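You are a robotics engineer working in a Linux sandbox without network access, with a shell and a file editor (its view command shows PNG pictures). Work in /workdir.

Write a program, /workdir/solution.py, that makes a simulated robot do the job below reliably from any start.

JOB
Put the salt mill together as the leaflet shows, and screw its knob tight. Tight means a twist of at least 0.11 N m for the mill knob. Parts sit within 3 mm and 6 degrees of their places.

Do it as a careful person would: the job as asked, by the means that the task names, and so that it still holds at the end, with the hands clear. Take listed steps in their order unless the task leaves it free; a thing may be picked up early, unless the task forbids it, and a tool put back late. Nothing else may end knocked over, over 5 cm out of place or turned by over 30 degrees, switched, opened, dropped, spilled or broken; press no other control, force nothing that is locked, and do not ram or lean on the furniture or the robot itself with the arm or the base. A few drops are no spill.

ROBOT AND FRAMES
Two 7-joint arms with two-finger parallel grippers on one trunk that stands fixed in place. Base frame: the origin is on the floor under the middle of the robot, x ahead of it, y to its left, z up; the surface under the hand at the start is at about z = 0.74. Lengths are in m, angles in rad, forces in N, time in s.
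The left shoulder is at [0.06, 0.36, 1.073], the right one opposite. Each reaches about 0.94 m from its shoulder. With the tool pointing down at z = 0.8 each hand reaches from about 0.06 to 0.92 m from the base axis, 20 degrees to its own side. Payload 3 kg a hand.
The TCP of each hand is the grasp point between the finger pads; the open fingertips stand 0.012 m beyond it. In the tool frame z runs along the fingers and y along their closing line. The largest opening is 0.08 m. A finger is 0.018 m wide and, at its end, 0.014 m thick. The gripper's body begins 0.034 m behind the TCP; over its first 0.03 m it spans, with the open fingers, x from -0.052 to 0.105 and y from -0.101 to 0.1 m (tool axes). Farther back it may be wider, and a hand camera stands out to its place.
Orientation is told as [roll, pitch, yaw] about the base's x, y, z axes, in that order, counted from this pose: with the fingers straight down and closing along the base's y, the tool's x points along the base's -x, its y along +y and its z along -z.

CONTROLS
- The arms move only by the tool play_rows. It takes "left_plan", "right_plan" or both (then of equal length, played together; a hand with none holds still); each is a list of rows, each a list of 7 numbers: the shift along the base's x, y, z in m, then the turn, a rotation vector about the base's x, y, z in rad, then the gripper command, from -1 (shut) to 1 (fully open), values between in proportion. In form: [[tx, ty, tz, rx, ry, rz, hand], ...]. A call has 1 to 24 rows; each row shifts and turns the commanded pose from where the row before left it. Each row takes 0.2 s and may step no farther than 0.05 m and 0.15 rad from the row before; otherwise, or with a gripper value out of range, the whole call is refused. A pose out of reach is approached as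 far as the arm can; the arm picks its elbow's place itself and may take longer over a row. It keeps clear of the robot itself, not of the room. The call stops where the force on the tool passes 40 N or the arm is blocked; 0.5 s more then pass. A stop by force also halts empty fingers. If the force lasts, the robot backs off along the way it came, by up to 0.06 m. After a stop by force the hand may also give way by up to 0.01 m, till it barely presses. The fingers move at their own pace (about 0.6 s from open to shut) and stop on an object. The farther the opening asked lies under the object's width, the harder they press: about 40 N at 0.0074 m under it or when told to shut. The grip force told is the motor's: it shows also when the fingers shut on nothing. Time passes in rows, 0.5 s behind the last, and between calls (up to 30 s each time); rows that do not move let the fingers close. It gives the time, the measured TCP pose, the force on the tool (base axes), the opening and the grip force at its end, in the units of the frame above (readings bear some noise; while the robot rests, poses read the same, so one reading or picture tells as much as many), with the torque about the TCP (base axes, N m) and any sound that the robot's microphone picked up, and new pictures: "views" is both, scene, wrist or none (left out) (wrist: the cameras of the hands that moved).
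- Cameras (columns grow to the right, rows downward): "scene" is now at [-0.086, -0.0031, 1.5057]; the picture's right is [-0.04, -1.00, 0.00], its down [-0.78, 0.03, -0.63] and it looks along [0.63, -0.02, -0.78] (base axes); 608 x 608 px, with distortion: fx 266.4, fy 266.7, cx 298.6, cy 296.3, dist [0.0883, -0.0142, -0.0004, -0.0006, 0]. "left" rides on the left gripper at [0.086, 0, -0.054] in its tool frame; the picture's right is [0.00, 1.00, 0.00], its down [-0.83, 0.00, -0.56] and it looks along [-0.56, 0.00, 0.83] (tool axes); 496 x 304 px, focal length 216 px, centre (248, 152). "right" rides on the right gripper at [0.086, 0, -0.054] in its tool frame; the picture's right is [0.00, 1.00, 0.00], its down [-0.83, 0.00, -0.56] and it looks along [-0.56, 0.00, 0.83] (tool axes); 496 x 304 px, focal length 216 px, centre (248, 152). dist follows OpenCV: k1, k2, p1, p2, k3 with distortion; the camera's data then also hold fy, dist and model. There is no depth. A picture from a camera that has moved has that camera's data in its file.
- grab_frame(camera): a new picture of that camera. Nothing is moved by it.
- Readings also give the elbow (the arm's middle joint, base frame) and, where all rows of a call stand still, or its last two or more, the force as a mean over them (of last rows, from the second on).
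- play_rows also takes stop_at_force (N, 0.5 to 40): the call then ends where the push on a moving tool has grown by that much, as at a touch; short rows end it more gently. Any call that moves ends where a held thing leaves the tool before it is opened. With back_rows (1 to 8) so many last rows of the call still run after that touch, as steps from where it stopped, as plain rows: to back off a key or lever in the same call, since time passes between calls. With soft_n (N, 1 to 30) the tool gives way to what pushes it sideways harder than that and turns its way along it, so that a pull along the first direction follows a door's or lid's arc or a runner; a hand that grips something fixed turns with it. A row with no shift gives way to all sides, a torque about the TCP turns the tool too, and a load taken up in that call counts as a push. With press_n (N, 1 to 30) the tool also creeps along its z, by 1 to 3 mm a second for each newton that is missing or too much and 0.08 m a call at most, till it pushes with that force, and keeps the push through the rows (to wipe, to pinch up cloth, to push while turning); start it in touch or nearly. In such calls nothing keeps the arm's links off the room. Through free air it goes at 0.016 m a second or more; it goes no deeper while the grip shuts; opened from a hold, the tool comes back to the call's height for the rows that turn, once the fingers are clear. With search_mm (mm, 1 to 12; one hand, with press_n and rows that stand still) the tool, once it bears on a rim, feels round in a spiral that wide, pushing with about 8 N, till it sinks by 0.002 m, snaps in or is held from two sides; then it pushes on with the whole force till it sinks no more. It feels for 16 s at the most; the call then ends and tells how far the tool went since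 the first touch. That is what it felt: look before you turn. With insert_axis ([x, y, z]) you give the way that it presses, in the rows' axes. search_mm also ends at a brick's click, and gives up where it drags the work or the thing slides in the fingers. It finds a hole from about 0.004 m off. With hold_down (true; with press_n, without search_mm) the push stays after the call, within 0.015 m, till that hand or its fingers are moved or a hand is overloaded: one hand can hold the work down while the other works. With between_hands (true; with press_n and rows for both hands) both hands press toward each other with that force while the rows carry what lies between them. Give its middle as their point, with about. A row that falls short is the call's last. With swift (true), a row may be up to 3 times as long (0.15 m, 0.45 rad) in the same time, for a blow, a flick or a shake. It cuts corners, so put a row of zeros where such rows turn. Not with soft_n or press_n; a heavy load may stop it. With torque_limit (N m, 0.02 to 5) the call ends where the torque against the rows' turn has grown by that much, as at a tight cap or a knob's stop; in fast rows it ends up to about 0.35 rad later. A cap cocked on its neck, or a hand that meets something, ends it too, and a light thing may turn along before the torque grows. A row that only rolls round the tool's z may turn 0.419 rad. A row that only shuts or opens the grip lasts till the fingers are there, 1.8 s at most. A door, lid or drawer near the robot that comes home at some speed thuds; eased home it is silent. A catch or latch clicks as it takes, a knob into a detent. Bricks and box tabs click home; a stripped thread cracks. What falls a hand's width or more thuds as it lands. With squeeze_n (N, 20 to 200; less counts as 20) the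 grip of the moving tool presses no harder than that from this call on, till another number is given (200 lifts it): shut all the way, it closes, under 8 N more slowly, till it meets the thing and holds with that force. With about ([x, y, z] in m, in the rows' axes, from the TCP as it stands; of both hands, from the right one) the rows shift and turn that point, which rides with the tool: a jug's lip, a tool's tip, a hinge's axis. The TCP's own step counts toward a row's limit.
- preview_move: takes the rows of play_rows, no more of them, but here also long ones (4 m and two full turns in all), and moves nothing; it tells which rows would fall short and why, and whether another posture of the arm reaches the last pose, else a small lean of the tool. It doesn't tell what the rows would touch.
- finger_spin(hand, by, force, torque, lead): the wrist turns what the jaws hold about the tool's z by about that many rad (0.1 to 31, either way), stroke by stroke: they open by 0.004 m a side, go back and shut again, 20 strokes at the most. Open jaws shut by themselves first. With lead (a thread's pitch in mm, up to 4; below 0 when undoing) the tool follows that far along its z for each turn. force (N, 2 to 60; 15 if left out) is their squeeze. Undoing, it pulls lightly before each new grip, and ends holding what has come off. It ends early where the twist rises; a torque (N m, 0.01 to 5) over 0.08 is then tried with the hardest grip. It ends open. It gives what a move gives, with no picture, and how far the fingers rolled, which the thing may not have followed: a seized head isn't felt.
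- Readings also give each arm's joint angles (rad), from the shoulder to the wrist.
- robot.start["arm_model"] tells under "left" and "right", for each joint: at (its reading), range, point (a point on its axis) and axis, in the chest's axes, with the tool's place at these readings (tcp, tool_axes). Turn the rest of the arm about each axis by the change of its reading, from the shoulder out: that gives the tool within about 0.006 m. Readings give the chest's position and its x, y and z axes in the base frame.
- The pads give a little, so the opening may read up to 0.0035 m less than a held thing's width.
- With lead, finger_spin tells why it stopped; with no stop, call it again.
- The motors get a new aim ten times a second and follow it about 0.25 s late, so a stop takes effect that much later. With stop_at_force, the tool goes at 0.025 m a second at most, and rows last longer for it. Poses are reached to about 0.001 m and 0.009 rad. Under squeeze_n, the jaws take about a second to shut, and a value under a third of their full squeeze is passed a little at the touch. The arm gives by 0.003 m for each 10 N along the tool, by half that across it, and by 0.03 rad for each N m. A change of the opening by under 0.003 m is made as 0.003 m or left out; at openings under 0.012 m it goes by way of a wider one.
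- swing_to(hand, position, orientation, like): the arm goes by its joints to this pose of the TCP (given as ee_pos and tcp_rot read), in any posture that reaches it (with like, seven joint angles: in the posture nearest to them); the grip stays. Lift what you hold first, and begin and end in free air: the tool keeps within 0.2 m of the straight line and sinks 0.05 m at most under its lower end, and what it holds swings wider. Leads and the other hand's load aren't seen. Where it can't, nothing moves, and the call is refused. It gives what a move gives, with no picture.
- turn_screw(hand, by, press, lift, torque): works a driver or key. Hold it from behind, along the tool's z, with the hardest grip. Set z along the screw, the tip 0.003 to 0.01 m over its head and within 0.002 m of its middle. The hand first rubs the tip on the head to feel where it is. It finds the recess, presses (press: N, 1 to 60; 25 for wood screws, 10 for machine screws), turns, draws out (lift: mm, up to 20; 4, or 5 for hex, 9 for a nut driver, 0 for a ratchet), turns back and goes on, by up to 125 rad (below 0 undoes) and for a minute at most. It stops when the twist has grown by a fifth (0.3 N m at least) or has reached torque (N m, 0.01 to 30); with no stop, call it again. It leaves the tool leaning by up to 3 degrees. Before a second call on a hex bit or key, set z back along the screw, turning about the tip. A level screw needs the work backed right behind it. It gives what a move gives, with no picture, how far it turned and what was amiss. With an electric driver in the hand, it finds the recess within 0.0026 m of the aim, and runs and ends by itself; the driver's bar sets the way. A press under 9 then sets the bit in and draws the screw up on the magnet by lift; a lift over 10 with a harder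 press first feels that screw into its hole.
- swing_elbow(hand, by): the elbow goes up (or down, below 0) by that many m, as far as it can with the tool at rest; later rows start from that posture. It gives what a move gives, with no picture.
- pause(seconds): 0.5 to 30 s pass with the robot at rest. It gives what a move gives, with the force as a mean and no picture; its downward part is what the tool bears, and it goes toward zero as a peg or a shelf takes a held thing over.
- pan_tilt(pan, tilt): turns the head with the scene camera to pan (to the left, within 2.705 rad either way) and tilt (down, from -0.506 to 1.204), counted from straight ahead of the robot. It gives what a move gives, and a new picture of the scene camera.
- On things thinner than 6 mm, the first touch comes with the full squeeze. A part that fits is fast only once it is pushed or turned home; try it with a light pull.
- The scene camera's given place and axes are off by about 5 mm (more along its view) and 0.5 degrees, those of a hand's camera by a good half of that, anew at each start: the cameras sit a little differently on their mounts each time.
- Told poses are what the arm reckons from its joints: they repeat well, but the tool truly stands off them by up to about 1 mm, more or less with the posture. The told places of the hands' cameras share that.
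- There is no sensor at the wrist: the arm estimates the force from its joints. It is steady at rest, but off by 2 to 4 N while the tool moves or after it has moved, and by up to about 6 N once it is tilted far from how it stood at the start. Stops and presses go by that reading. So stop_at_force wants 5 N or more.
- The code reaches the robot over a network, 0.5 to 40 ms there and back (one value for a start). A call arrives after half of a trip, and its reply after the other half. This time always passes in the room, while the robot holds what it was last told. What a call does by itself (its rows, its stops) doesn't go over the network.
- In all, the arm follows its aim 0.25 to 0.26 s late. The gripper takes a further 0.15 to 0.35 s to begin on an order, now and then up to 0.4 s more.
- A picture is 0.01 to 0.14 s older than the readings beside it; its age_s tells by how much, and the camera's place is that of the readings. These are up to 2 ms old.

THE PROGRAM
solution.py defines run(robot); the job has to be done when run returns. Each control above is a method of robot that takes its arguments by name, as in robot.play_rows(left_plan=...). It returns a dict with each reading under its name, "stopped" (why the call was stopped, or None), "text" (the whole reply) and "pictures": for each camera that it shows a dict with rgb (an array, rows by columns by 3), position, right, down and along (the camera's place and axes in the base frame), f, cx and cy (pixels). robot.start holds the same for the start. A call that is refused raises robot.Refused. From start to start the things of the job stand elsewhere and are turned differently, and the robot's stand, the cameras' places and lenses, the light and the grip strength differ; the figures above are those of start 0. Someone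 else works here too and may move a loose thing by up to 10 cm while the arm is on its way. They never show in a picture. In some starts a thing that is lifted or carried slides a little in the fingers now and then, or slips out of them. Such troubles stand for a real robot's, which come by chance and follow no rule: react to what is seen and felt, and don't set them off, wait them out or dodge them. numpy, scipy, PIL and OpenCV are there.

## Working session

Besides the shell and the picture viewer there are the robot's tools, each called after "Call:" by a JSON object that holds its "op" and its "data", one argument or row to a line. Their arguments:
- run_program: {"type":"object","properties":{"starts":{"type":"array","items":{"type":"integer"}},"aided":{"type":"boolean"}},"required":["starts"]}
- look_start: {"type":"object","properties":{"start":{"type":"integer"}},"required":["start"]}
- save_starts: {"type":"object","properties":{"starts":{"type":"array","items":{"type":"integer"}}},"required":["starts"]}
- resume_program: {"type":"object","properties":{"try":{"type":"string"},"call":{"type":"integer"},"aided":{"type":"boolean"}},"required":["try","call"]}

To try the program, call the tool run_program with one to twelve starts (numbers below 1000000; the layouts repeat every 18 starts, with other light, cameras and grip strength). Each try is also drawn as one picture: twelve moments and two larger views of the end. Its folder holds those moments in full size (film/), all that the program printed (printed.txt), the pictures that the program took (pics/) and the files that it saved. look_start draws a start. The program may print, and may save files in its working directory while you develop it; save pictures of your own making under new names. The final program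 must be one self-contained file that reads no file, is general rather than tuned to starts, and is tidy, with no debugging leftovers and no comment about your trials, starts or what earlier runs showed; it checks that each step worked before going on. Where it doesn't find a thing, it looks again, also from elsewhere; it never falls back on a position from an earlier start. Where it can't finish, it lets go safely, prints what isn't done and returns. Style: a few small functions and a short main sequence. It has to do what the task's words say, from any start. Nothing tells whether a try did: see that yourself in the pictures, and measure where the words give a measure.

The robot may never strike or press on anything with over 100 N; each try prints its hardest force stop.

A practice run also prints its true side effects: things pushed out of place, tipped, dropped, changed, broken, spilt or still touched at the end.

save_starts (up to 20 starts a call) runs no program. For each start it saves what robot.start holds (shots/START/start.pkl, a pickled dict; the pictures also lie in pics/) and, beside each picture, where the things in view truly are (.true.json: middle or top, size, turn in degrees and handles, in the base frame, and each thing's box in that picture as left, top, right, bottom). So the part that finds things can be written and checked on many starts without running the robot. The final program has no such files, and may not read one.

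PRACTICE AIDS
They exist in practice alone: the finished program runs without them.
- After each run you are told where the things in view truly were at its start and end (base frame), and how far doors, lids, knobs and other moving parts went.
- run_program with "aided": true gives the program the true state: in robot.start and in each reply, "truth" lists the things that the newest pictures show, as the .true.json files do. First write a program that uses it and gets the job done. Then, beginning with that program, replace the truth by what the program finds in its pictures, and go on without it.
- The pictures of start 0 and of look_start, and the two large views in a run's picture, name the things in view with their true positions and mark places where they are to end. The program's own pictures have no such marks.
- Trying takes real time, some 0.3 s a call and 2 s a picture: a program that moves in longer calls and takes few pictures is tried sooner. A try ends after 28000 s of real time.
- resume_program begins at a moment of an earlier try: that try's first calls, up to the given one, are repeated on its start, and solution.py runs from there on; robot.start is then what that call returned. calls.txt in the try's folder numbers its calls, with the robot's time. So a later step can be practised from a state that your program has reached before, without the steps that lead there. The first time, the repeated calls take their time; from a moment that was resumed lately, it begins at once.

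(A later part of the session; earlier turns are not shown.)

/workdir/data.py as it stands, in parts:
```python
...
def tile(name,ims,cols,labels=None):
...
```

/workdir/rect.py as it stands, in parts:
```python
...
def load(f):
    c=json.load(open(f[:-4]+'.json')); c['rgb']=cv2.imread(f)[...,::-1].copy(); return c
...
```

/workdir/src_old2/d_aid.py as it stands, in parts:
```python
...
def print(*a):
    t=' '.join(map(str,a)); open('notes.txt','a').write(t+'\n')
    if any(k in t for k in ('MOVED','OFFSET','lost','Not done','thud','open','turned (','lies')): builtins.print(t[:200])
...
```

```bash
cd /workdir && sed -n 345,700p solution.py
```

```text
                if name == "foot":
                    stack += [(PARTS[n].radius, PARTS[n].seat + PARTS[n].height) for n in self.built]
                    stack.append((0.003, TIP - TABLE))
                posts += [(*xy, radius, TABLE + top) for radius, top in stack]
        return np.array(posts).reshape(-1, 4)

    def bodies(self):
        """The parts and the leaflet as convex bodies, each given by points."""
        bodies = [at((x, y), TABLE) + lathe([(1e3 * radius, 0), (1e3 * radius, 1e3 * (top - TABLE))])
                  for x, y, radius, top in self.posts(())]
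        corners = [(back, side * CARD_WIDTH / 2, z) for side in (1, -1)
                   for back, z in ((0, 0), (CARD_DEPTH, 0), (CARD_DEPTH, CARD_HEIGHT))]
        return bodies + [at(self.card, TABLE) + Rotation.from_euler("z", self.card[2]).apply(corners)]

    def gaps(self, points, skip=()):
        """How far each point is from the nearest part or from the leaflet."""
        posts = self.posts(skip)
        out = np.linalg.norm(points[:, None, :2] - posts[:, :2], axis=2) - posts[:, 2]
        over = points[:, None, 2] - posts[:, 3]
        gaps = np.hypot(np.maximum(out, 0), np.maximum(over, 0)).min(axis=1, initial=1.0)
        if self.card is None:
            return gaps
        rel = points - at(self.card, TABLE)
        back, side = rel @ flat(self.card[2]), rel @ flat(self.card[2] + math.pi / 2)
        front = (rel[:, 2] * CARD_DEPTH - back * CARD_HEIGHT) / math.hypot(CARD_DEPTH, CARD_HEIGHT)
        outside = np.maximum([front, np.abs(side) - CARD_WIDTH / 2, rel[:, 2] - CARD_HEIGHT], 0)
        return np.minimum(gaps, np.maximum(np.hypot(*outside[:2]), outside[2]) - 0.008)

    def follow(self, arm, poses, q, opening, skip, other=None):
        """The least clearance and joint margin on the way through some poses; below 0 where it fails.
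        The other arm is taken to be at its home unless its balls are given."""
        gap = margin = 1.0
        others, sizes = other or self.resting[self.other(arm)]
        for pose in along(poses, 0.03, 0.25):
            q = None if q is None else arm.chain.inverse(pose, q)
            if q is None:
                return Way(-1.0, -1.0)
            centres, radii = balls(arm, pose, q, opening)
            apart = np.minimum(self.gaps(centres, skip), (cdist(centres, others) - sizes).min(axis=1))
            gap = min(gap, (apart - radii).min(), centres[-11:, 2].min() - TABLE - 0.08)
            margin = min(margin, arm.chain.margin(q))
        return Way(gap, margin)

    def stance(self, arms, xy, lean, way, opening, skip, headings=any_side):
        """The best arm and heading to work at a place, or None.
        The way is a list of (ahead, z, turn); the stance holds its first pose."""
        found = []
        for arm in arms:
            for heading in headings(arm, xy):
                poses = [shifted(Pose(at(xy, z), heading + turn, lean), ahead) for ahead, z, turn in way]
                check = self.follow(arm, poses, posture(arm, poses[0]), opening, skip)
                if check.gap > 0.004 and check.margin > 0.2:
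                    failures = sum(old.arm is arm and math.dist(old.pose.p, poses[0].p) < 0.08
                                   and abs(old.pose.heading - heading) < 0.4 for old in self.failed)
                    merit = min(check.gap, 0.03) / 0.03 + min(check.margin, 0.7) / 0.7 - failures
                    found.append((merit - 0.1 * abs(heading - arm.heading), Stance(arm, poses[0])))
        return max(found, key=lambda pair: pair[0])[1] if found else None

    def take(self, stances):
        """Take the first stance that exists."""
        stance = next(filter(None, stances), None)
        if stance is None:
            raise Cramped("no hand has room to work")
        self.latest = stance
        return stance

    def room(self, places, name):
        """For each place on the table, how far it is from the things other than a part."""
        return self.gaps(np.c_[places, np.full(len(places), TABLE)], [name])

    def workroom(self, places, name):
        """The room to work on a part: none near the table's edge, nor for the foot where an arm reaches badly."""
        room = self.room(places, name) * (places[:, 0] > self.front + 0.1)
        if name == "foot":
            return room * (cdist(places, [arm.shoulder[:2] for arm in self.arms]).max(axis=1) < 0.68)
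        return np.minimum(room, np.linalg.norm(places - self.places["foot"], axis=1) - 0.08)

    def free_places(self, arm):
        """Roomy places in front of the robot for what an arm carries, the best first."""
        places = grid((0.36, 0.66, 0.02), (-0.33, 0.33, 0.03))
        best = (0.47, 0) if arm.load == "foot" else (0.54, 0.18 * arm.sign)
        merits = np.minimum(self.workroom(places, arm.load), 0.13) - 0.2 * np.linalg.norm(places - best, axis=1)
        return places[np.argsort(-merits)[:30:2]]


def posture(arm, pose):
    """The joint angles that the arm takes when it goes to a pose from its usual posture, or None."""
    if np.linalg.norm(pose.p - arm.shoulder) > 0.98:
        return None
    near = arm.drawn_in(pose)
    q = arm.chain.zero
    for step in along([Pose(near.p, arm.facing(pose.p), 0.0), near, pose], 0.15, 0.6):
        q = None if q is None else arm.chain.inverse(step, q)
    return q


def go_over(bench, arm, goal):
    """Take the hand up, across and down to a pose over the parts, if a way is clear. Returns whether it got there."""
    arm.rise()
    here, other = arm.pose, bench.other(arm)
    if arm.is_at(goal, 0.005):
        return True
    follow = partial(bench.follow, arm, q=arm.joints, opening=arm.width, skip=["foot", arm.load],
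                     other=whole_arm(other, other.pose, other.joints))
    least, ways = min(0.0, follow([here]).gap - 0.002), []
    for height in (CLEAR, 1.09):
        up, over = (level(pose, max(height, pose.p[2])) for pose in (here, goal))
        arc = [arm.drawn_in(pose) for pose in along([up, over], 0.15, 1.0)]
        for via in ([], arc, [pose._replace(lean=0.3) for pose in arc]):
            way = [up, *via, over, goal]
            check = follow([here, *way])
            ways.append((min((check.gap - least) / 0.04, check.margin / 0.2, 1.0), way))
    merit, way = max(ways, key=lambda pair: pair[0])
    if merit > 0 and not arm.move(*way):
        raise Trouble(f"the {arm.side} hand is stopped on its way")
    return merit > 0


def go_home(bench, arm):
    """Take a hand out of the way; by its joints if it has no straight way or the arm has wound itself up."""
    usual = posture(arm, arm.home)
    with suppress(Trouble):
        go_over(bench, arm, arm.home)
    if not arm.is_at(arm.home, 0.01):
        arm.move(level(arm.pose, 1.15))
    if not arm.is_at(arm.home, 0.01) or np.abs(arm.joints - usual).max() > 1.0:
        with suppress(arm.robot.Refused):
            arm.swing(arm.home, usual)
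    if not go_over(bench, arm, arm.home):
        raise Trouble(f"the {arm.side} hand can't get out of the way")


def travel(bench, arm, goal):
    """Take a hand to a pose over the parts, by way of its home if need be."""
    if not go_over(bench, arm, goal):
        go_home(bench, arm)
        if not go_over(bench, arm, goal):
            raise Trouble(f"the {arm.side} hand has no clear way")


def call_up(bench, arm, goal):
    """Send the other arm home, then this one to a pose."""
    go_home(bench, bench.other(arm))
    travel(bench, arm, goal)


# ---------------------------------------------------------------- pictures

ROUND = np.array([flat(angle)[:2] for angle in np.linspace(0, 2 * math.pi, 48, endpoint=False)])


def grid(*spans):
    """All combinations of some ranges, each given as (first, last, step)."""
    axes = np.meshgrid(*(np.arange(first, last + step / 2, step) for first, last, step in spans))
    return np.column_stack([axis.ravel() for axis in axes])


def sample(image, pixels):
    """The image's values at some pixels (an array of three dimensions); NaN outside it."""
    pieces = np.array_split(pixels.astype(np.float32), len(pixels) // 30000 + 1)
    return np.concatenate([cv2.remap(image, piece, None, cv2.INTER_LINEAR, borderValue=(math.nan,) * 3)
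                           for piece in pieces])


def lathe(profile, axis=UP):
    """Points on a round body, from the (radius, height) of its circles in mm and the way its top points."""
    across = np.linalg.svd(axis[None])[2][1:]
    return 1e-3 * np.vstack([radius * ROUND @ across + z * axis for radius, z in profile])


class View:
    """A picture of a hand's camera, with its colours measured against the green table."""

    def __init__(self, picture):
        self.axes = np.array([picture[key] for key in ("right", "down", "along")])
        self.position = np.array(picture["position"])
        self.f, self.centre = picture["f"], np.array([picture["cx"], picture["cy"]]) - 0.5
        self.rgb = cv2.GaussianBlur(picture["rgb"].astype(np.float32), (0, 0), 0.7)
        red, green, blue = cv2.split(np.log(self.rgb + 10))
        colour = cv2.merge([red - green, blue - green, green])
        greenness = green - np.maximum(red, blue)
        table = np.median(colour[greenness > np.percentile(greenness, 80)], axis=0)
        for tolerance in (0.12, 0.08):
            bare = (np.linalg.norm((colour - table)[..., :2], axis=2) < tolerance).astype(np.float32)
            weight = cv2.blur(bare, (61, 61))[..., None]
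            table = (cv2.blur(colour * bare[..., None], (61, 61)) + 0.02 * table) / (weight + 0.02)
        self.colour = colour - table       # redder, bluer and brighter than the table nearby
        self.solid = np.clip(np.linalg.norm(self.colour[..., :2], axis=2) / 0.1 - 0.5, 0, 1).astype(np.float32)

    def project(self, points):
        seen = (points - self.position) @ self.axes.T
        return self.centre + self.f * seen[..., :2] / np.maximum(seen[..., 2:], 0.01)

    def at(self, image, points):
        return sample(image, self.project(points))

    def likeness(self, colour):
        """For each pixel, from 0 to 1, how well it lies in the ranges of a colour."""
        low, high = np.float32(colour).T
        off = np.maximum(low - self.colour, self.colour - high) / np.float32([0.06, 0.06, 0.25])
        return np.clip(1 - off, 0, 1).prod(axis=2)

    def uncovered(self, bodies):
        """For each pixel, 0 where one of some convex bodies shows, and else 1."""
        mask = np.ones_like(self.solid)
        for body in bodies:
            cv2.fillConvexPoly(mask, cv2.convexHull(self.project(body).astype(np.int32)), 0)
        return cv2.erode(mask, np.ones((5, 5)))

    def hull(self, body):
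        """The points of a body that lie farthest out in the picture, for each way in ROUND."""
        return body[np.argmax(ROUND @ self.project(body).T, axis=1)]

    def outline(self, look, base):
        """Points on an upright body's outline and on the rim of its bore, and the way out of it in the picture."""
        points = self.hull(base + lathe(look.profile))
        if look.bore is None:
            return points, ROUND
        return np.vstack([points, self.hull(base + lathe([look.bore]))]), np.vstack([ROUND, -ROUND])

    def silhouette(self, body, place):
        """Evenly spaced points on the outline of a convex body at a place, and the way out of it in the picture."""
        corners = np.c_[self.hull(body + place), ROUND][[*range(len(ROUND)), 0]]
        length = np.cumsum(np.r_[0, np.linalg.norm(np.diff(self.project(corners[:, :3]), axis=0), axis=1) + 1e-3])
        even = interp1d(length, corners, axis=0)(np.linspace(0, length[-1], len(ROUND), endpoint=False))
        return even[:, :3], even[:, 3:]

    def search(self, inside, trace, start, shifts):
        """Shift a model from start so that its outline, trace(place), lies best on the borders of the map `inside`.
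        Returns the place and how well it does, up to 1."""
        points, normals = trace(start)
        pixels = self.project(points + shifts[:, None])
        contrast = sample(inside, pixels - 1.5 * normals) - sample(inside, pixels + 2 * normals)
        scores = np.nan_to_num(np.clip(contrast / 0.7, -1, 1)).mean(axis=1)
        return start + shifts[scores.argmax()], scores.max()

    def edges(self, inside, pixels, normals, reach):
        """Seek along each normal where the map `inside` falls off: the pixels, and how sure each is."""
        steps = np.arange(-reach - 3, reach + 3.1, 0.25)
        lines = pixels[:, None] + steps[:, None] * normals[:, None]
        rgb, inside = sample(self.rgb, lines), sample(inside, lines)
        border = np.clip(np.nan_to_num(inside[:, 2:-22] - inside[:, 22:-2]), 0, 1)
        score = border * np.nan_to_num(np.linalg.norm(rgb[:, 9:-15] - rgb[:, 15:-9], axis=2))
        rows, best = np.arange(len(lines)), score.argmax(axis=1)
        return lines[rows, best + 12], border[rows, best]

    def fit(self, inside, trace, start, free, reach):
        """Move a model from start along the free axes till its outline, trace(place), lies on the picture's.
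        Returns the place and the share of the outline that was found."""
        amounts = np.zeros(len(free))
        for reach in (reach, reach / 2 + 1, 2.5, 2):
            points, normals = trace(start + amounts @ free)
            found, sure = self.edges(inside, self.project(points), normals, reach)
            misses = lambda more: ((self.project(points + 1e-3 * more @ free) - found) * normals).sum(axis=1)
            more = least_squares(lambda more: np.r_[sure * misses(more), 0.02 * more], 0 * amounts,
                                 loss="cauchy", f_scale=reach / 4).x
            amounts += 1e-3 * more
        return start + amounts @ free, np.mean(sure * (np.abs(misses(more)) < 1.2))


# Where the black pad of a wide open finger meets its light shank: the ends of two edges (mm, tool frame).
PAD_EDGES = [((11, 48, -4.2), (11, 48, 6.8)), ((7, 48, -5.7), (-5, 48, -5.7))]


def mount_error(view, tcp, axes):
    """How far the camera sits off its told place, from where it sees the open fingers; and how sure."""
    points, outward = [], []
    for ends, side in itertools.product(PAD_EDGES, (1, -1)):
        points += list(1e-3 * np.linspace(*ends, 12) * [1, side, 1] @ axes.T + tcp)
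        du, dv = np.diff(view.project(np.array(points[-2:])), axis=0)[0]
        outward += [np.array([dv, -du]) / math.hypot(du, dv) * np.sign(dv) * side] * 12
    dark, trace = -2 * view.colour[..., 2], lambda shift: (np.array(points) + shift, np.array(outward))
    shift, _ = view.search(dark, trace, np.zeros(3), grid(*[(-0.015, 0.015, 0.001)] * 3))
    shift, share = view.fit(dark, trace, shift, np.eye(3), 4)
    return -view.axes @ shift, share


# ---------------------------------------------------------------- finding things

# Ranges of redder, bluer and brighter than the table.
GREY = (0.08, 0.22), (0.14, 0.32)
BROWN = (0.22, 0.90), (-0.35, 0.17), (-1.5, 0.1)

# The circles (radius, height in mm) that make a part's outline, the rim of its bore, and its colour.
# Chrome flanks mirror the table and are left out.
Look = namedtuple("Look", "profile bore colour", defaults=(None, None))
LOOKS = {
    "foot": Look([(36.3, 11)]),
    "cone": Look([(13, 0.8), (12.9, 8.5), (9.2, 18.6)], (3.4, 18.2), (*GREY, (-0.5, 0.5))),
    "ring": Look([(19.8, 0.3), (20, 19.6)], (14.9, 17), (*GREY, (-0.2, 1.2))),
    "spring": Look([(6.1, 0), (6.3, 18.2)], None, ((0.08, 0.6), (-1.5, -0.1), (-1.2, 0.6))),
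    "housing": Look([(28.5, 0.1), (28.5, 49.8)], (3.8, 40.3), BROWN),
    "barrel": Look([(23.3, 0.5), (23.8, 59.6)], (20.6, 3), ((0.07, 0.3), (0.0, 0.14), (-0.2, 0.3))),
    "plate": Look([(21, 1), (26.3, 7), (26.6, 13.4)], (3.8, 14.6), (*GREY, (-1.6, -0.25))),
    "head": Look([(25, 1.5), (28, 12), (26.3, 17.3), (23.6, 22.2)], (3.7, 24.3), BROWN),
    "knob": Look([(12.9, 12.8), (10.4, 16.6)], None, (*GREY, (-0.5, 1.5))),
}
PLAIN = "ring", "spring", "barrel"         # these are the same either way up
Sighting = namedtuple("Sighting", "name xy score")
CLEARLY = 0.8                              # the score of a part that is plainly seen to stand
TAPER = Look([(2.6, -11), (2.1, 0)])       # the shiny end of the shaft
WHOLE_KNOB = [(7, 0), (12.4, 4), (12.4, 12.5), (3, 14)]
KNURL = Look([(13, 4), (13, 12.8)])        # the knob's flank, which shows against the head


def around(xy, reach, step):
    return grid(*((middle - reach, middle + reach, step) for middle in xy))


def circles(places, z, radius, count):
    """A level circle of points round each place."""
    ways = ROUND[::len(ROUND) // count]
    return np.dstack([places[:, None] + radius * ways, np.full((len(places), count), z)])


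def outline_scores(view, like, profile, places):
    """For each place on the table, the share of a body's outline that has its colour within and table without."""
    radii, heights = 1e-3 * np.array(profile, float).T
    bases, ways = circles(places, TABLE, 0, 1), circles(np.zeros((1, 2)), 0, 1, 24)[0]
    reach = ((bases[:, 0] - view.position) @ ways.T)[..., None] + radii
    widest = np.argmax(reach / np.maximum(view.position[2] - TABLE - heights, 0.01), axis=2)[..., None]
    rim = bases + radii[widest] * ways + heights[widest] * UP
    within = view.at(like, rim - np.clip(0.2 * radii.max(), 0.0025, 0.004) * ways)
    return np.nan_to_num(within * (1 - view.at(view.solid, rim + 0.004 * ways))).mean(axis=1)


def top_scores(view, like, name, places):
    """Tell look-alikes apart by their tops: the housing is open, the cone has a dark bore and the knob none."""
    top, light = TABLE + PARTS[name].height, view.colour[..., 2]
    if name in ("housing", "head"):
        closed = view.at(like, circles(places, top, 0.012, 12)).mean(axis=1)
        return np.clip(2 * closed - 0.5 if name == "head" else 1.8 - 1.5 * closed, 0, 1)
    if name in ("cone", "knob"):
        rim = np.percentile(view.at(light, circles(places, top, 0.007, 12)), 25, axis=1)
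        bore = rim - view.at(light, circles(places, top, 0.0025 * (name == "knob"), 6)).min(axis=1)
        return np.clip(0.5 + 5 * bore if name == "cone" else 1 - 4 * bore, 0, 1)
    return 1.0


def rate(view, name, profile, places):
    """Those of the places where a part may stand, and from 0 to 1 how well it shows there."""
    like = view.solid if name == "foot" else view.likeness(LOOKS[name].colour)
    radius, z = 1e-3 * np.array(profile[-1])
    near = view.at(cv2.dilate(like, np.ones((5, 5))), circles(places, TABLE + z, 0.85 * radius, 4))
    places = places[np.nansum(near, axis=1) > 2.5]
    if not len(places):
        return places, np.zeros(0)
    return places, np.nan_to_num(outline_scores(view, like, profile, places) * top_scores(view, like, name, places))


def upright_sightings(views, profiles, places):
    """All sightings of some parts standing on one of their places."""
    return [Sighting(name, xy, score) for view, name in itertools.product(views, profiles)
            for xy, score in zip(*rate(view, name, profiles[name], places[name])) if score > 0.5]
```

```bash
cd /workdir && sed -n 700,1030p solution.py
```

```text
def stray_sightings(views, name, places, known):
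    """Sightings of a part that may lie anyhow: a patch of its colour with bare table round it,
    in most of the views in which no known body hides the place."""
    part, scores = PARTS[name], []
    inner, outer = 0.7 * min(part.radius, part.height / 2), math.hypot(part.radius, part.height / 2) + 0.005
    middles = circles(places, TABLE + min(part.radius, part.height), 0, 1)
    for view in views:
        ways = ROUND[::3] @ view.axes[:2]
        within = view.at(view.likeness(LOOKS[name].colour), middles + inner * ways).mean(axis=1)
        bare = np.nan_to_num(1 - view.at(view.solid, middles + outer * ways)).mean(axis=1)
        scores.append(np.where(view.at(view.uncovered(known), middles)[:, 0] > 0.5, within * bare, math.nan))
    seen = np.isfinite(scores).sum(axis=0) >= 2
    rated = zip(places[seen], np.nanmedian(np.array(scores)[:, seen], axis=0))
    return [Sighting(name, xy, CLEARLY * score) for xy, score in rated if score > 0.43]


def take_spots(sightings):
    """The first sighting of each part that isn't on a spot which another part has taken."""
    found = {}
    for new in sightings:
        if new.name not in found and all(math.dist(new.xy, old.xy) + 0.006 > PARTS[new.name].radius + PARTS[name].radius
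                                         for name, old in found.items()):
            found[new.name] = new
    return found


def choose(sightings, believed):
    """The sighting of each part that fits best with those of the others, and with where they were believed."""
    def merit(found):
        return sum(score + 0.2 * (name in believed and math.dist(xy, believed[name]) < 0.01)
                   for name, xy, score in found.values())

    ranked = sorted(sightings, key=lambda seen: -seen.score)
    orders = [sorted(ranked, key=lambda seen: seen.name != first) for first in (None, *PARTS)]
    return max(map(take_spots, orders), key=merit)


def refine(view, profile, xy):
    """The exact place of a body that stands on the table near xy, or None."""
    base, share = view.fit(view.solid, partial(view.outline, Look(profile)), at(xy, TABLE), np.eye(3)[:2], 5)
    return base[:2] if share > 0.4 else None


def find_tip(view, xy):
    """The exact place of the shaft's tip near xy, or None."""
    steel, trace = view.likeness((*GREY, (-3, 3))) + view.colour[..., 2], partial(view.outline, TAPER)
    tip, _ = view.search(steel, trace, at(xy, TIP), grid((-0.004, 0.004, 0.0005), (-0.004, 0.004, 0.0005), (0, 0, 1)))
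    tip, share = view.fit(steel, trace, tip, np.eye(3)[:2], 2)
    return tip[:2] if share > 0.3 else None


def find_knob(view, near):
    """A point on the line of sight to the middle of the knob's underside, or None."""
    steel, trace = view.colour @ np.float32([-1.5, 0, 0.4]), partial(view.outline, KNURL)
    base, _ = view.search(steel, trace, near, grid((-0.01, 0.01, 0.0007), (-0.01, 0.01, 0.0007), (0, 0, 1)))
    base, share = view.fit(steel, trace, base, np.eye(3)[:2], 3)
    return base if share > 0.2 else None


def crossing(lines):
    """The point nearest to some lines, each through two points, and by how much they miss it."""
    across = [np.eye(3) - np.outer(b - a, b - a) / ((b - a) @ (b - a)) for a, b in lines]
    point = np.linalg.solve(sum(across), sum(m @ a for m, (a, _) in zip(across, lines)))
    return point, max(np.linalg.norm(m @ (point - a)) for m, (a, _) in zip(across, lines))


def find_held(view, name, pose):
    """From the TCP to the middle of the held part's underside, and the share of its outline that was found."""
    usual, trace = pose.p - PARTS[name].grasp * UP, partial(view.outline, LOOKS[name])
    shifts = grid((-0.016, 0.016, 0.0007), (-0.022, 0.012, 0.001)) @ [flat(pose.heading), UP]
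    base, _ = view.search(view.solid, trace, usual, shifts)
    base, share = view.fit(view.solid, trace, base, np.eye(3), 3)
    level_base, level_share = view.fit(view.solid, trace, usual, np.eye(3)[:2], 4)
    slid = 0.003 < usual[2] - base[2] < 0.03 and share > level_share + 0.1
    if not slid and np.linalg.norm(level_base - usual) < 0.0015:
        base, share = level_base, level_share
    return base - pose.p, share * (np.linalg.norm(base - usual) < 0.03)


def find_seat(view, name, xy):
    """How far a part on the shaft is over its seat, or None."""
    look = LOOKS[name] if name == "ring" else LOOKS[name]._replace(bore=None)
    inside = view.likeness(look.colour) if name not in ("housing", "barrel") else view.solid
    seat, trace = at(xy, TABLE + PARTS[name].seat), partial(view.outline, look)
    base, _ = view.search(inside, trace, seat, grid((0, 0, 1), (0, 0, 1), (-0.004, 0.05, 0.001)))
    base, share = view.fit(inside, trace, base, np.array([UP, view.axes[0]]), 3)
    return base[2] - seat[2] if share > 0.15 else None


def find_lie(view, name, xy, places, expected):
    """Which of some places near xy a part rests on, and the way its top points, going by its silhouette.
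    That is much the same both ways round, so on its side the part is never taken to point against the way expected."""
    profile = WHOLE_KNOB if name == "knob" else LOOKS[name].profile
    axes = [axis for axis in map(flat, np.radians(range(0, 360, 5))) if axis @ expected > -0.6]
    if name == "cone":         # it can lie on its taper too
        axes += [0.92 * axis - 0.392 * UP for axis in axes]
    shifts, results = np.c_[places - xy, np.zeros(len(places))], []
    for axis in [UP, -UP, *axes]:
        body = lathe(profile, axis) - PARTS[name].height / 2 * axis
        middle = at(xy, TABLE - body[:, 2].min())
        results.append((*view.search(view.solid, partial(view.silhouette, body), middle, shifts), axis))
    standing = 0.12 * (name == "knob")     # makes up for its knurled rim, which blurs the outline from above
    middle, score, axis = max(results, key=lambda result: result[1] + standing * abs(result[2][2]))
    if score < 0.3:
        raise Trouble(f"the {name} isn't where it was")
    return middle[:2], axis


def shows_underside(view, name, xy):
    """Whether the housing shows the deep wall of its bore, or the knob its hole, when seen from above."""
    top = TABLE + PARTS[name].height
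    if name == "housing":
        return view.at(view.likeness(BROWN), circles(xy[None], top, 0.0175, 24)).mean() > 0.3
    dark_spots = cv2.morphologyEx(view.colour[..., 2], cv2.MORPH_BLACKHAT, np.ones((5, 5)))
    return view.at(dark_spots, circles(around(xy, 0.003, 0.0005), top, 0, 1)).max() > 0.4


def fits_upside_down(views, name, xy):
    """Whether two views agree better on the place of a tapered part if it is taken to stand on its top."""
    profile, misses = LOOKS[name].profile, []
    for shape in (profile, [(radius, 1e3 * PARTS[name].height - z) for radius, z in profile]):
        places = [refine(view, shape, xy) for view in views]
        misses.append(math.inf if any(place is None for place in places) else math.dist(*places))
    if min(misses) > 0.002:
        raise Trouble(f"it isn't made out which way up the {name} is")
    return misses[1] < misses[0]


def find_card(views):
    """The middle of the leaflet's lower edge and the heading that it leans in, or None."""
    across = np.linspace(-0.5, 0.5, 13)[1:-1] * CARD_WIDTH
    edge = [(0, side, 0, -1, 0) for side in across]
    edge += [(rise * CARD_DEPTH, out * CARD_WIDTH / 2, rise * CARD_HEIGHT, 0, out)
             for rise in (0.03, 0.1, 0.17) for out in (1, -1)]
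    back, side, z, out_back, out_side = np.array(edge).T

    def solid(view, cards, margin):
        x, y, cos, sin = (column[:, None] for column in (*cards.T[:2], np.cos(cards[:, 2]), np.sin(cards[:, 2])))
        b, s = back + margin * out_back, side + margin * out_side
        return view.at(view.solid, np.dstack([x + b * cos - s * sin, y + b * sin + s * cos, 0 * b + 0 * x + TABLE + z]))

    cards = grid((0.6, 1.05, 0.015), (-0.45, 0.45, 0.02), (-0.42, 0.42, 0.07))
    for margin in (0.02, 0.008, 0.004):
        steps = [solid(view, cards, -margin) * (1 - solid(view, cards, margin)) for view in views]
        scores = np.nan_to_num(steps).mean(axis=(0, 2))
        card = cards[scores.argmax()]
        cards = card + margin * grid((-1, 1, 0.2), (-1, 1, 0.2), (-4, 4, 0.8))
    return card if scores.max() > 0.25 else None


def find_front(views):
    """The x from which on the table is seen bare in front of the robot."""
    xs = np.arange(0.15, 0.6, 0.005)
    points = np.array([[(x, y, TABLE) for y in np.linspace(-0.2, 0.2, 21)] for x in xs])
    bare = np.nanmean(np.hstack([1 - view.at(view.solid, points) for view in views]), axis=1)
    return xs[np.argmax(bare > 0.6)]


# ---------------------------------------------------------------- looking

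# Where the hands look down from: x, y and heading towards the arm's own side. The second round takes in the borders.
SURVEY = [(0.6, 0.27, 1), (0.6, 0.0, 1)], [(0.66, 0.14, 1), (0.7, 0.52, -1), (0.48, 0.52, -1)]
MIDDLE = -0.09                 # y of the table's middle


def find_parts(bench, views):
    """Note where the parts are in some views, and which of them have moved. Returns those that aren't found."""
    profiles, before = bench.profiles(), dict(bench.places)
    table = grid((bench.front + 0.02, 1.05, 0.0025), (MIDDLE - 0.7, MIDDLE + 0.7, 0.0025))
    sightings = upright_sightings(views, profiles, dict.fromkeys(profiles, table))
    bench.places = {name: xy for name, xy, score in choose(sightings, before).values()
                    if score > CLEARLY or name == "foot"}
    for name in profiles.keys() - {"foot", *bench.places}:
        sightings += stray_sightings(views, name, table[::3], bench.bodies())
    found = {name: xy for name, xy, _ in choose(sightings, before).values()}
    bench.places = before | found
    bench.unsure |= {name for name in before if math.dist(before[name], bench.places[name]) > 0.008}
    return [name for name in profiles if name not in found]


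def survey(bench):
    """Find the table's edge, the leaflet, the mill and every loose part.
    A part that was let go over the shaft but isn't yet seen to sit is sought on the table too."""
    views, released = [], [name for name in bench.built if name == bench.current]
    bench.unsure.add(bench.current)
    for spots in SURVEY:
        for arm, (x, y, side) in itertools.product(bench.arms, spots):
            heading = math.pi + side * arm.sign * math.pi / 2
            call_up(bench, arm, Pose(np.array([x, MIDDLE + y * arm.sign, 1.1]), heading, 0.6))
            arm.jaws(0.08)
            views.append(arm.look())
        bench.card, bench.front = find_card(views), find_front(views)
        bench.built = [name for name in bench.built if name not in released]
        missing = ["leaflet", *released] if bench.card is None else find_parts(bench, views)
        for name in set(released) & set(missing):
            bench.mount(name)
        if not missing:
            break
    if lost := [name for name in missing if name not in released]:
        raise Trouble(f"the {lost[0]} isn't seen on the table")


def sight(bench, arm, name):
    """Find a part anew, and note where those near it are now. Returns how far it is from where it was believed."""
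    view, believed = arm.look(), bench.places[name]
    profiles = {other: profile for other, profile in bench.profiles().items() if other != arm.load}
    places = {other: around(bench.places[other], 0.12, 0.002) for other in profiles}
    found = choose(upright_sightings([view], profiles, places), bench.places)
    exact = refine(view, profiles[name], found[name].xy) if name in found else None
    clear = {other: sighting.xy for other, sighting in found.items() if sighting.score > CLEARLY}
    if exact is None and name not in clear:
        raise Trouble(f"the {name} isn't where it was")
    bench.places.update(clear | ({} if exact is None else {name: exact}))
    return math.dist(bench.places[name], believed)


# ---------------------------------------------------------------- picking up and putting down

LEANS = LEAN, 0.4, 0.0


def opening(width):
    return min(0.08, width + 0.026)


def down_to(z):
    return [(0, CLEAR, 0), (0, z, 0)]


def approach(bench, name, leans):
    """Bring a hand close over a loose part that is seen to stand still. Returns the stance to grasp it."""
    low, gape = bench.grasp_height(name), opening(PARTS[name].width)
    hover = max(TABLE + PARTS[name].height, low + 0.02) + 0.025
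    for _ in range(4):
        arm, pose = bench.take(bench.stance(bench.arms, bench.places[name], lean, down_to(low), gape, [name])
                               for lean in leans)
        call_up(bench, arm, pose)
        arm.jaws(gape)
        for z in (CLEAR, hover, hover):
            arm.move(pose._replace(p=at(bench.places[name], z)))
            moved = sight(bench, arm, name)
            grasp = pose._replace(p=at(bench.places[name], low))
            way = bench.follow(arm, [level(grasp, z), grasp], arm.joints, gape, [name])
            if way.gap < 0.002:
                bench.failed.append(bench.latest)
            if way.gap < 0.002 or moved > 0.015:
                break
            if z == hover and moved < 0.004 and arm.settle(level(grasp, hover)):
                return Stance(arm, grasp)
    raise Trouble(f"the {name} can't be got at")


def lift(stance, name, hold):
    """Go down to a part, grasp it and lift it."""
    arm, grasp = stance
    if not (arm.lower(grasp) and arm.settle(grasp)):
        raise Trouble(f"the fingers meet something on the way down to the {name}")
    arm.jaws(0, squeeze_n=25)
    arm.wait()
    arm.load, arm.hold = name, hold
    if arm.holds():
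        arm.rise()
    if not arm.holds():
        raise Trouble(f"the {name} isn't in the jaws")


def pick(bench, name, leans):
    """Lift a part that stands upright. Returns the arm that holds it."""
    stance = approach(bench, name, leans)
    lift(stance, name, Hold(PARTS[name].width, stance.pose.lean, stance.pose.p[2]))
    return stance.arm


def let_go(arm):
    arm.jaws(arm.width + 0.016)
    arm.load = None
    arm.rise()


def put_aside(bench, arm, headings=any_side):
    """Set the held part down on a free place in front of the robot."""
    name, (width, lean, low) = arm.load, arm.hold
    _, pose = bench.take(bench.stance([arm], place, lean, down_to(low), opening(width), [name], headings)
                         for place in bench.free_places(arm))
    travel(bench, arm, pose)
    arm.move(level(pose, low + 0.035))
    arm.lower(level(pose, low - 0.0005))
    if not arm.holds():
        raise Trouble(f"the {name} slipped out")
    let_go(arm)
    bench.places[name] = pose.p[:2]


def fetch(bench, name):
    """Pick a part up at the lean that fitting it takes, by way of a free place if it stands badly for that."""
    arm = pick(bench, name, LEANS)
    if arm.hold.lean != LEAN:
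        put_aside(bench, arm)
        arm = pick(bench, name, [LEAN])
    return arm


# ---------------------------------------------------------------- parts that have toppled

FLOOR = TABLE + 0.017          # the TCP stays so high at the leans from BACKWARD to FORWARD
BACKWARD, FORWARD = math.radians(-30), math.radians(50)

Grip = namedtuple("Grip", "point lean headings hold")


def look_aslant(bench, arm):
    """A picture from a little farther off, on whichever side has the most room."""
    here = arm.pose
    poses = [shifted(here, 0, 0.11), shifted(here, 0, -0.11)] + [shifted(here, -0.12)] * (here.lean > 0.7)
    room, pose = max(((min(bench.follow(arm, [here, pose], arm.joints, 0.08, [])), pose) for pose in poses),
                     key=lambda pair: pair[0])
    if room < 0.004 or not arm.move(pose):
        raise Trouble("there is no room to look from the side")
    view = arm.look()
    arm.move(here)
    return view


def is_upside_down(bench, arm, view, name):
    if name in ("housing", "knob"):
        return shows_underside(view, name, bench.places[name])
    return name not in PLAIN and fits_upside_down([view, look_aslant(bench, arm)], name, bench.places[name])


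def examine(bench, name, expected):
```

```bash
cd /workdir && cat > /tmp/surv.py <<'E'
import glob,json,os
for s in range(140,152):
    d=f'runs/054_start{s}'
    calls={int(l.split()[0]):l.split()[1] for l in open(d+'/calls.txt')}
    fs=sorted(glob.glob(d+'/pics/*.json'))
    sv=[]
    for f in fs:
        b=os.path.basename(f)
        if b.startswith('000'): continue
        j=json.load(open(f))
        if j['position'][2]>1.18: sv.append(b[:-5])
    print(s,len(fs),sv[4:])
E
python3 /tmp/surv.py
```

```text
140 94 ['174_left', '179_left', '184_right', '189_right', '204_left', '208_left', '214_right', '218_right', '385_left', '390_left', '395_right', '399_right', '433_left', '437_left', '442_right', '446_right', '478_left', '482_left', '488_right', '492_right']
141 105 ['192_left', '196_left', '202_right', '206_right', '331_left', '336_left', '341_right', '345_right', '420_left', '425_left', '430_right', '434_right', '549_left', '553_left', '559_right', '563_right', '658_left', '662_left', '669_right', '673_right']
142 74 ['137_left', '142_left', '148_right', '152_right', '320_left', '324_left', '330_right', '334_right']
143 59 []
144 59 []
145 72 ['339_left', '343_left', '348_right', '353_right']
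146 66 ['136_left', '140_left', '146_right', '151_right']
147 104 ['134_left', '139_left', '145_right', '149_right', '272_left', '276_left', '282_right', '286_right', '442_left', '446_left', '451_right', '455_right', '554_left', '558_left', '563_right', '567_right', '605_left', '609_left', '614_right', '618_right']
148 83 ['336_left', '340_left', '345_right', '350_right', '528_left', '532_left', '537_right', '541_right']
149 59 []
150 57 []
151 60 []
```

```bash
cd /workdir && cat > /tmp/surv2.py <<'E'
import glob,json,os,sys,cv2
sys.path.insert(0,'/workdir')
from data import tile
for s in (140,141,142,145,146,147,148):
    d=f'runs/054_start{s}'
    fs=[f for f in sorted(glob.glob(d+'/pics/*.json')) if not os.path.basename(f).startswith('000')]
    z=[json.load(open(f))['position'][2]>1.18 for f in fs]
    ims=[];labs=[]
    i=4
    while i<len(fs):
        if z[i]:
            for k in (i-2,i-1,i+1,i+3):
                ims.append(cv2.imread(fs[k][:-5]+'.png')[...,::-1]);labs.append(f"{s} "+os.path.basename(fs[k])[:-5])
            i+=4
        else: i+=1
    tile(f'/tmp/rec_{s}.png',ims,4,labs)
E
python3 /tmp/surv2.py
```

```text
(no output)
```

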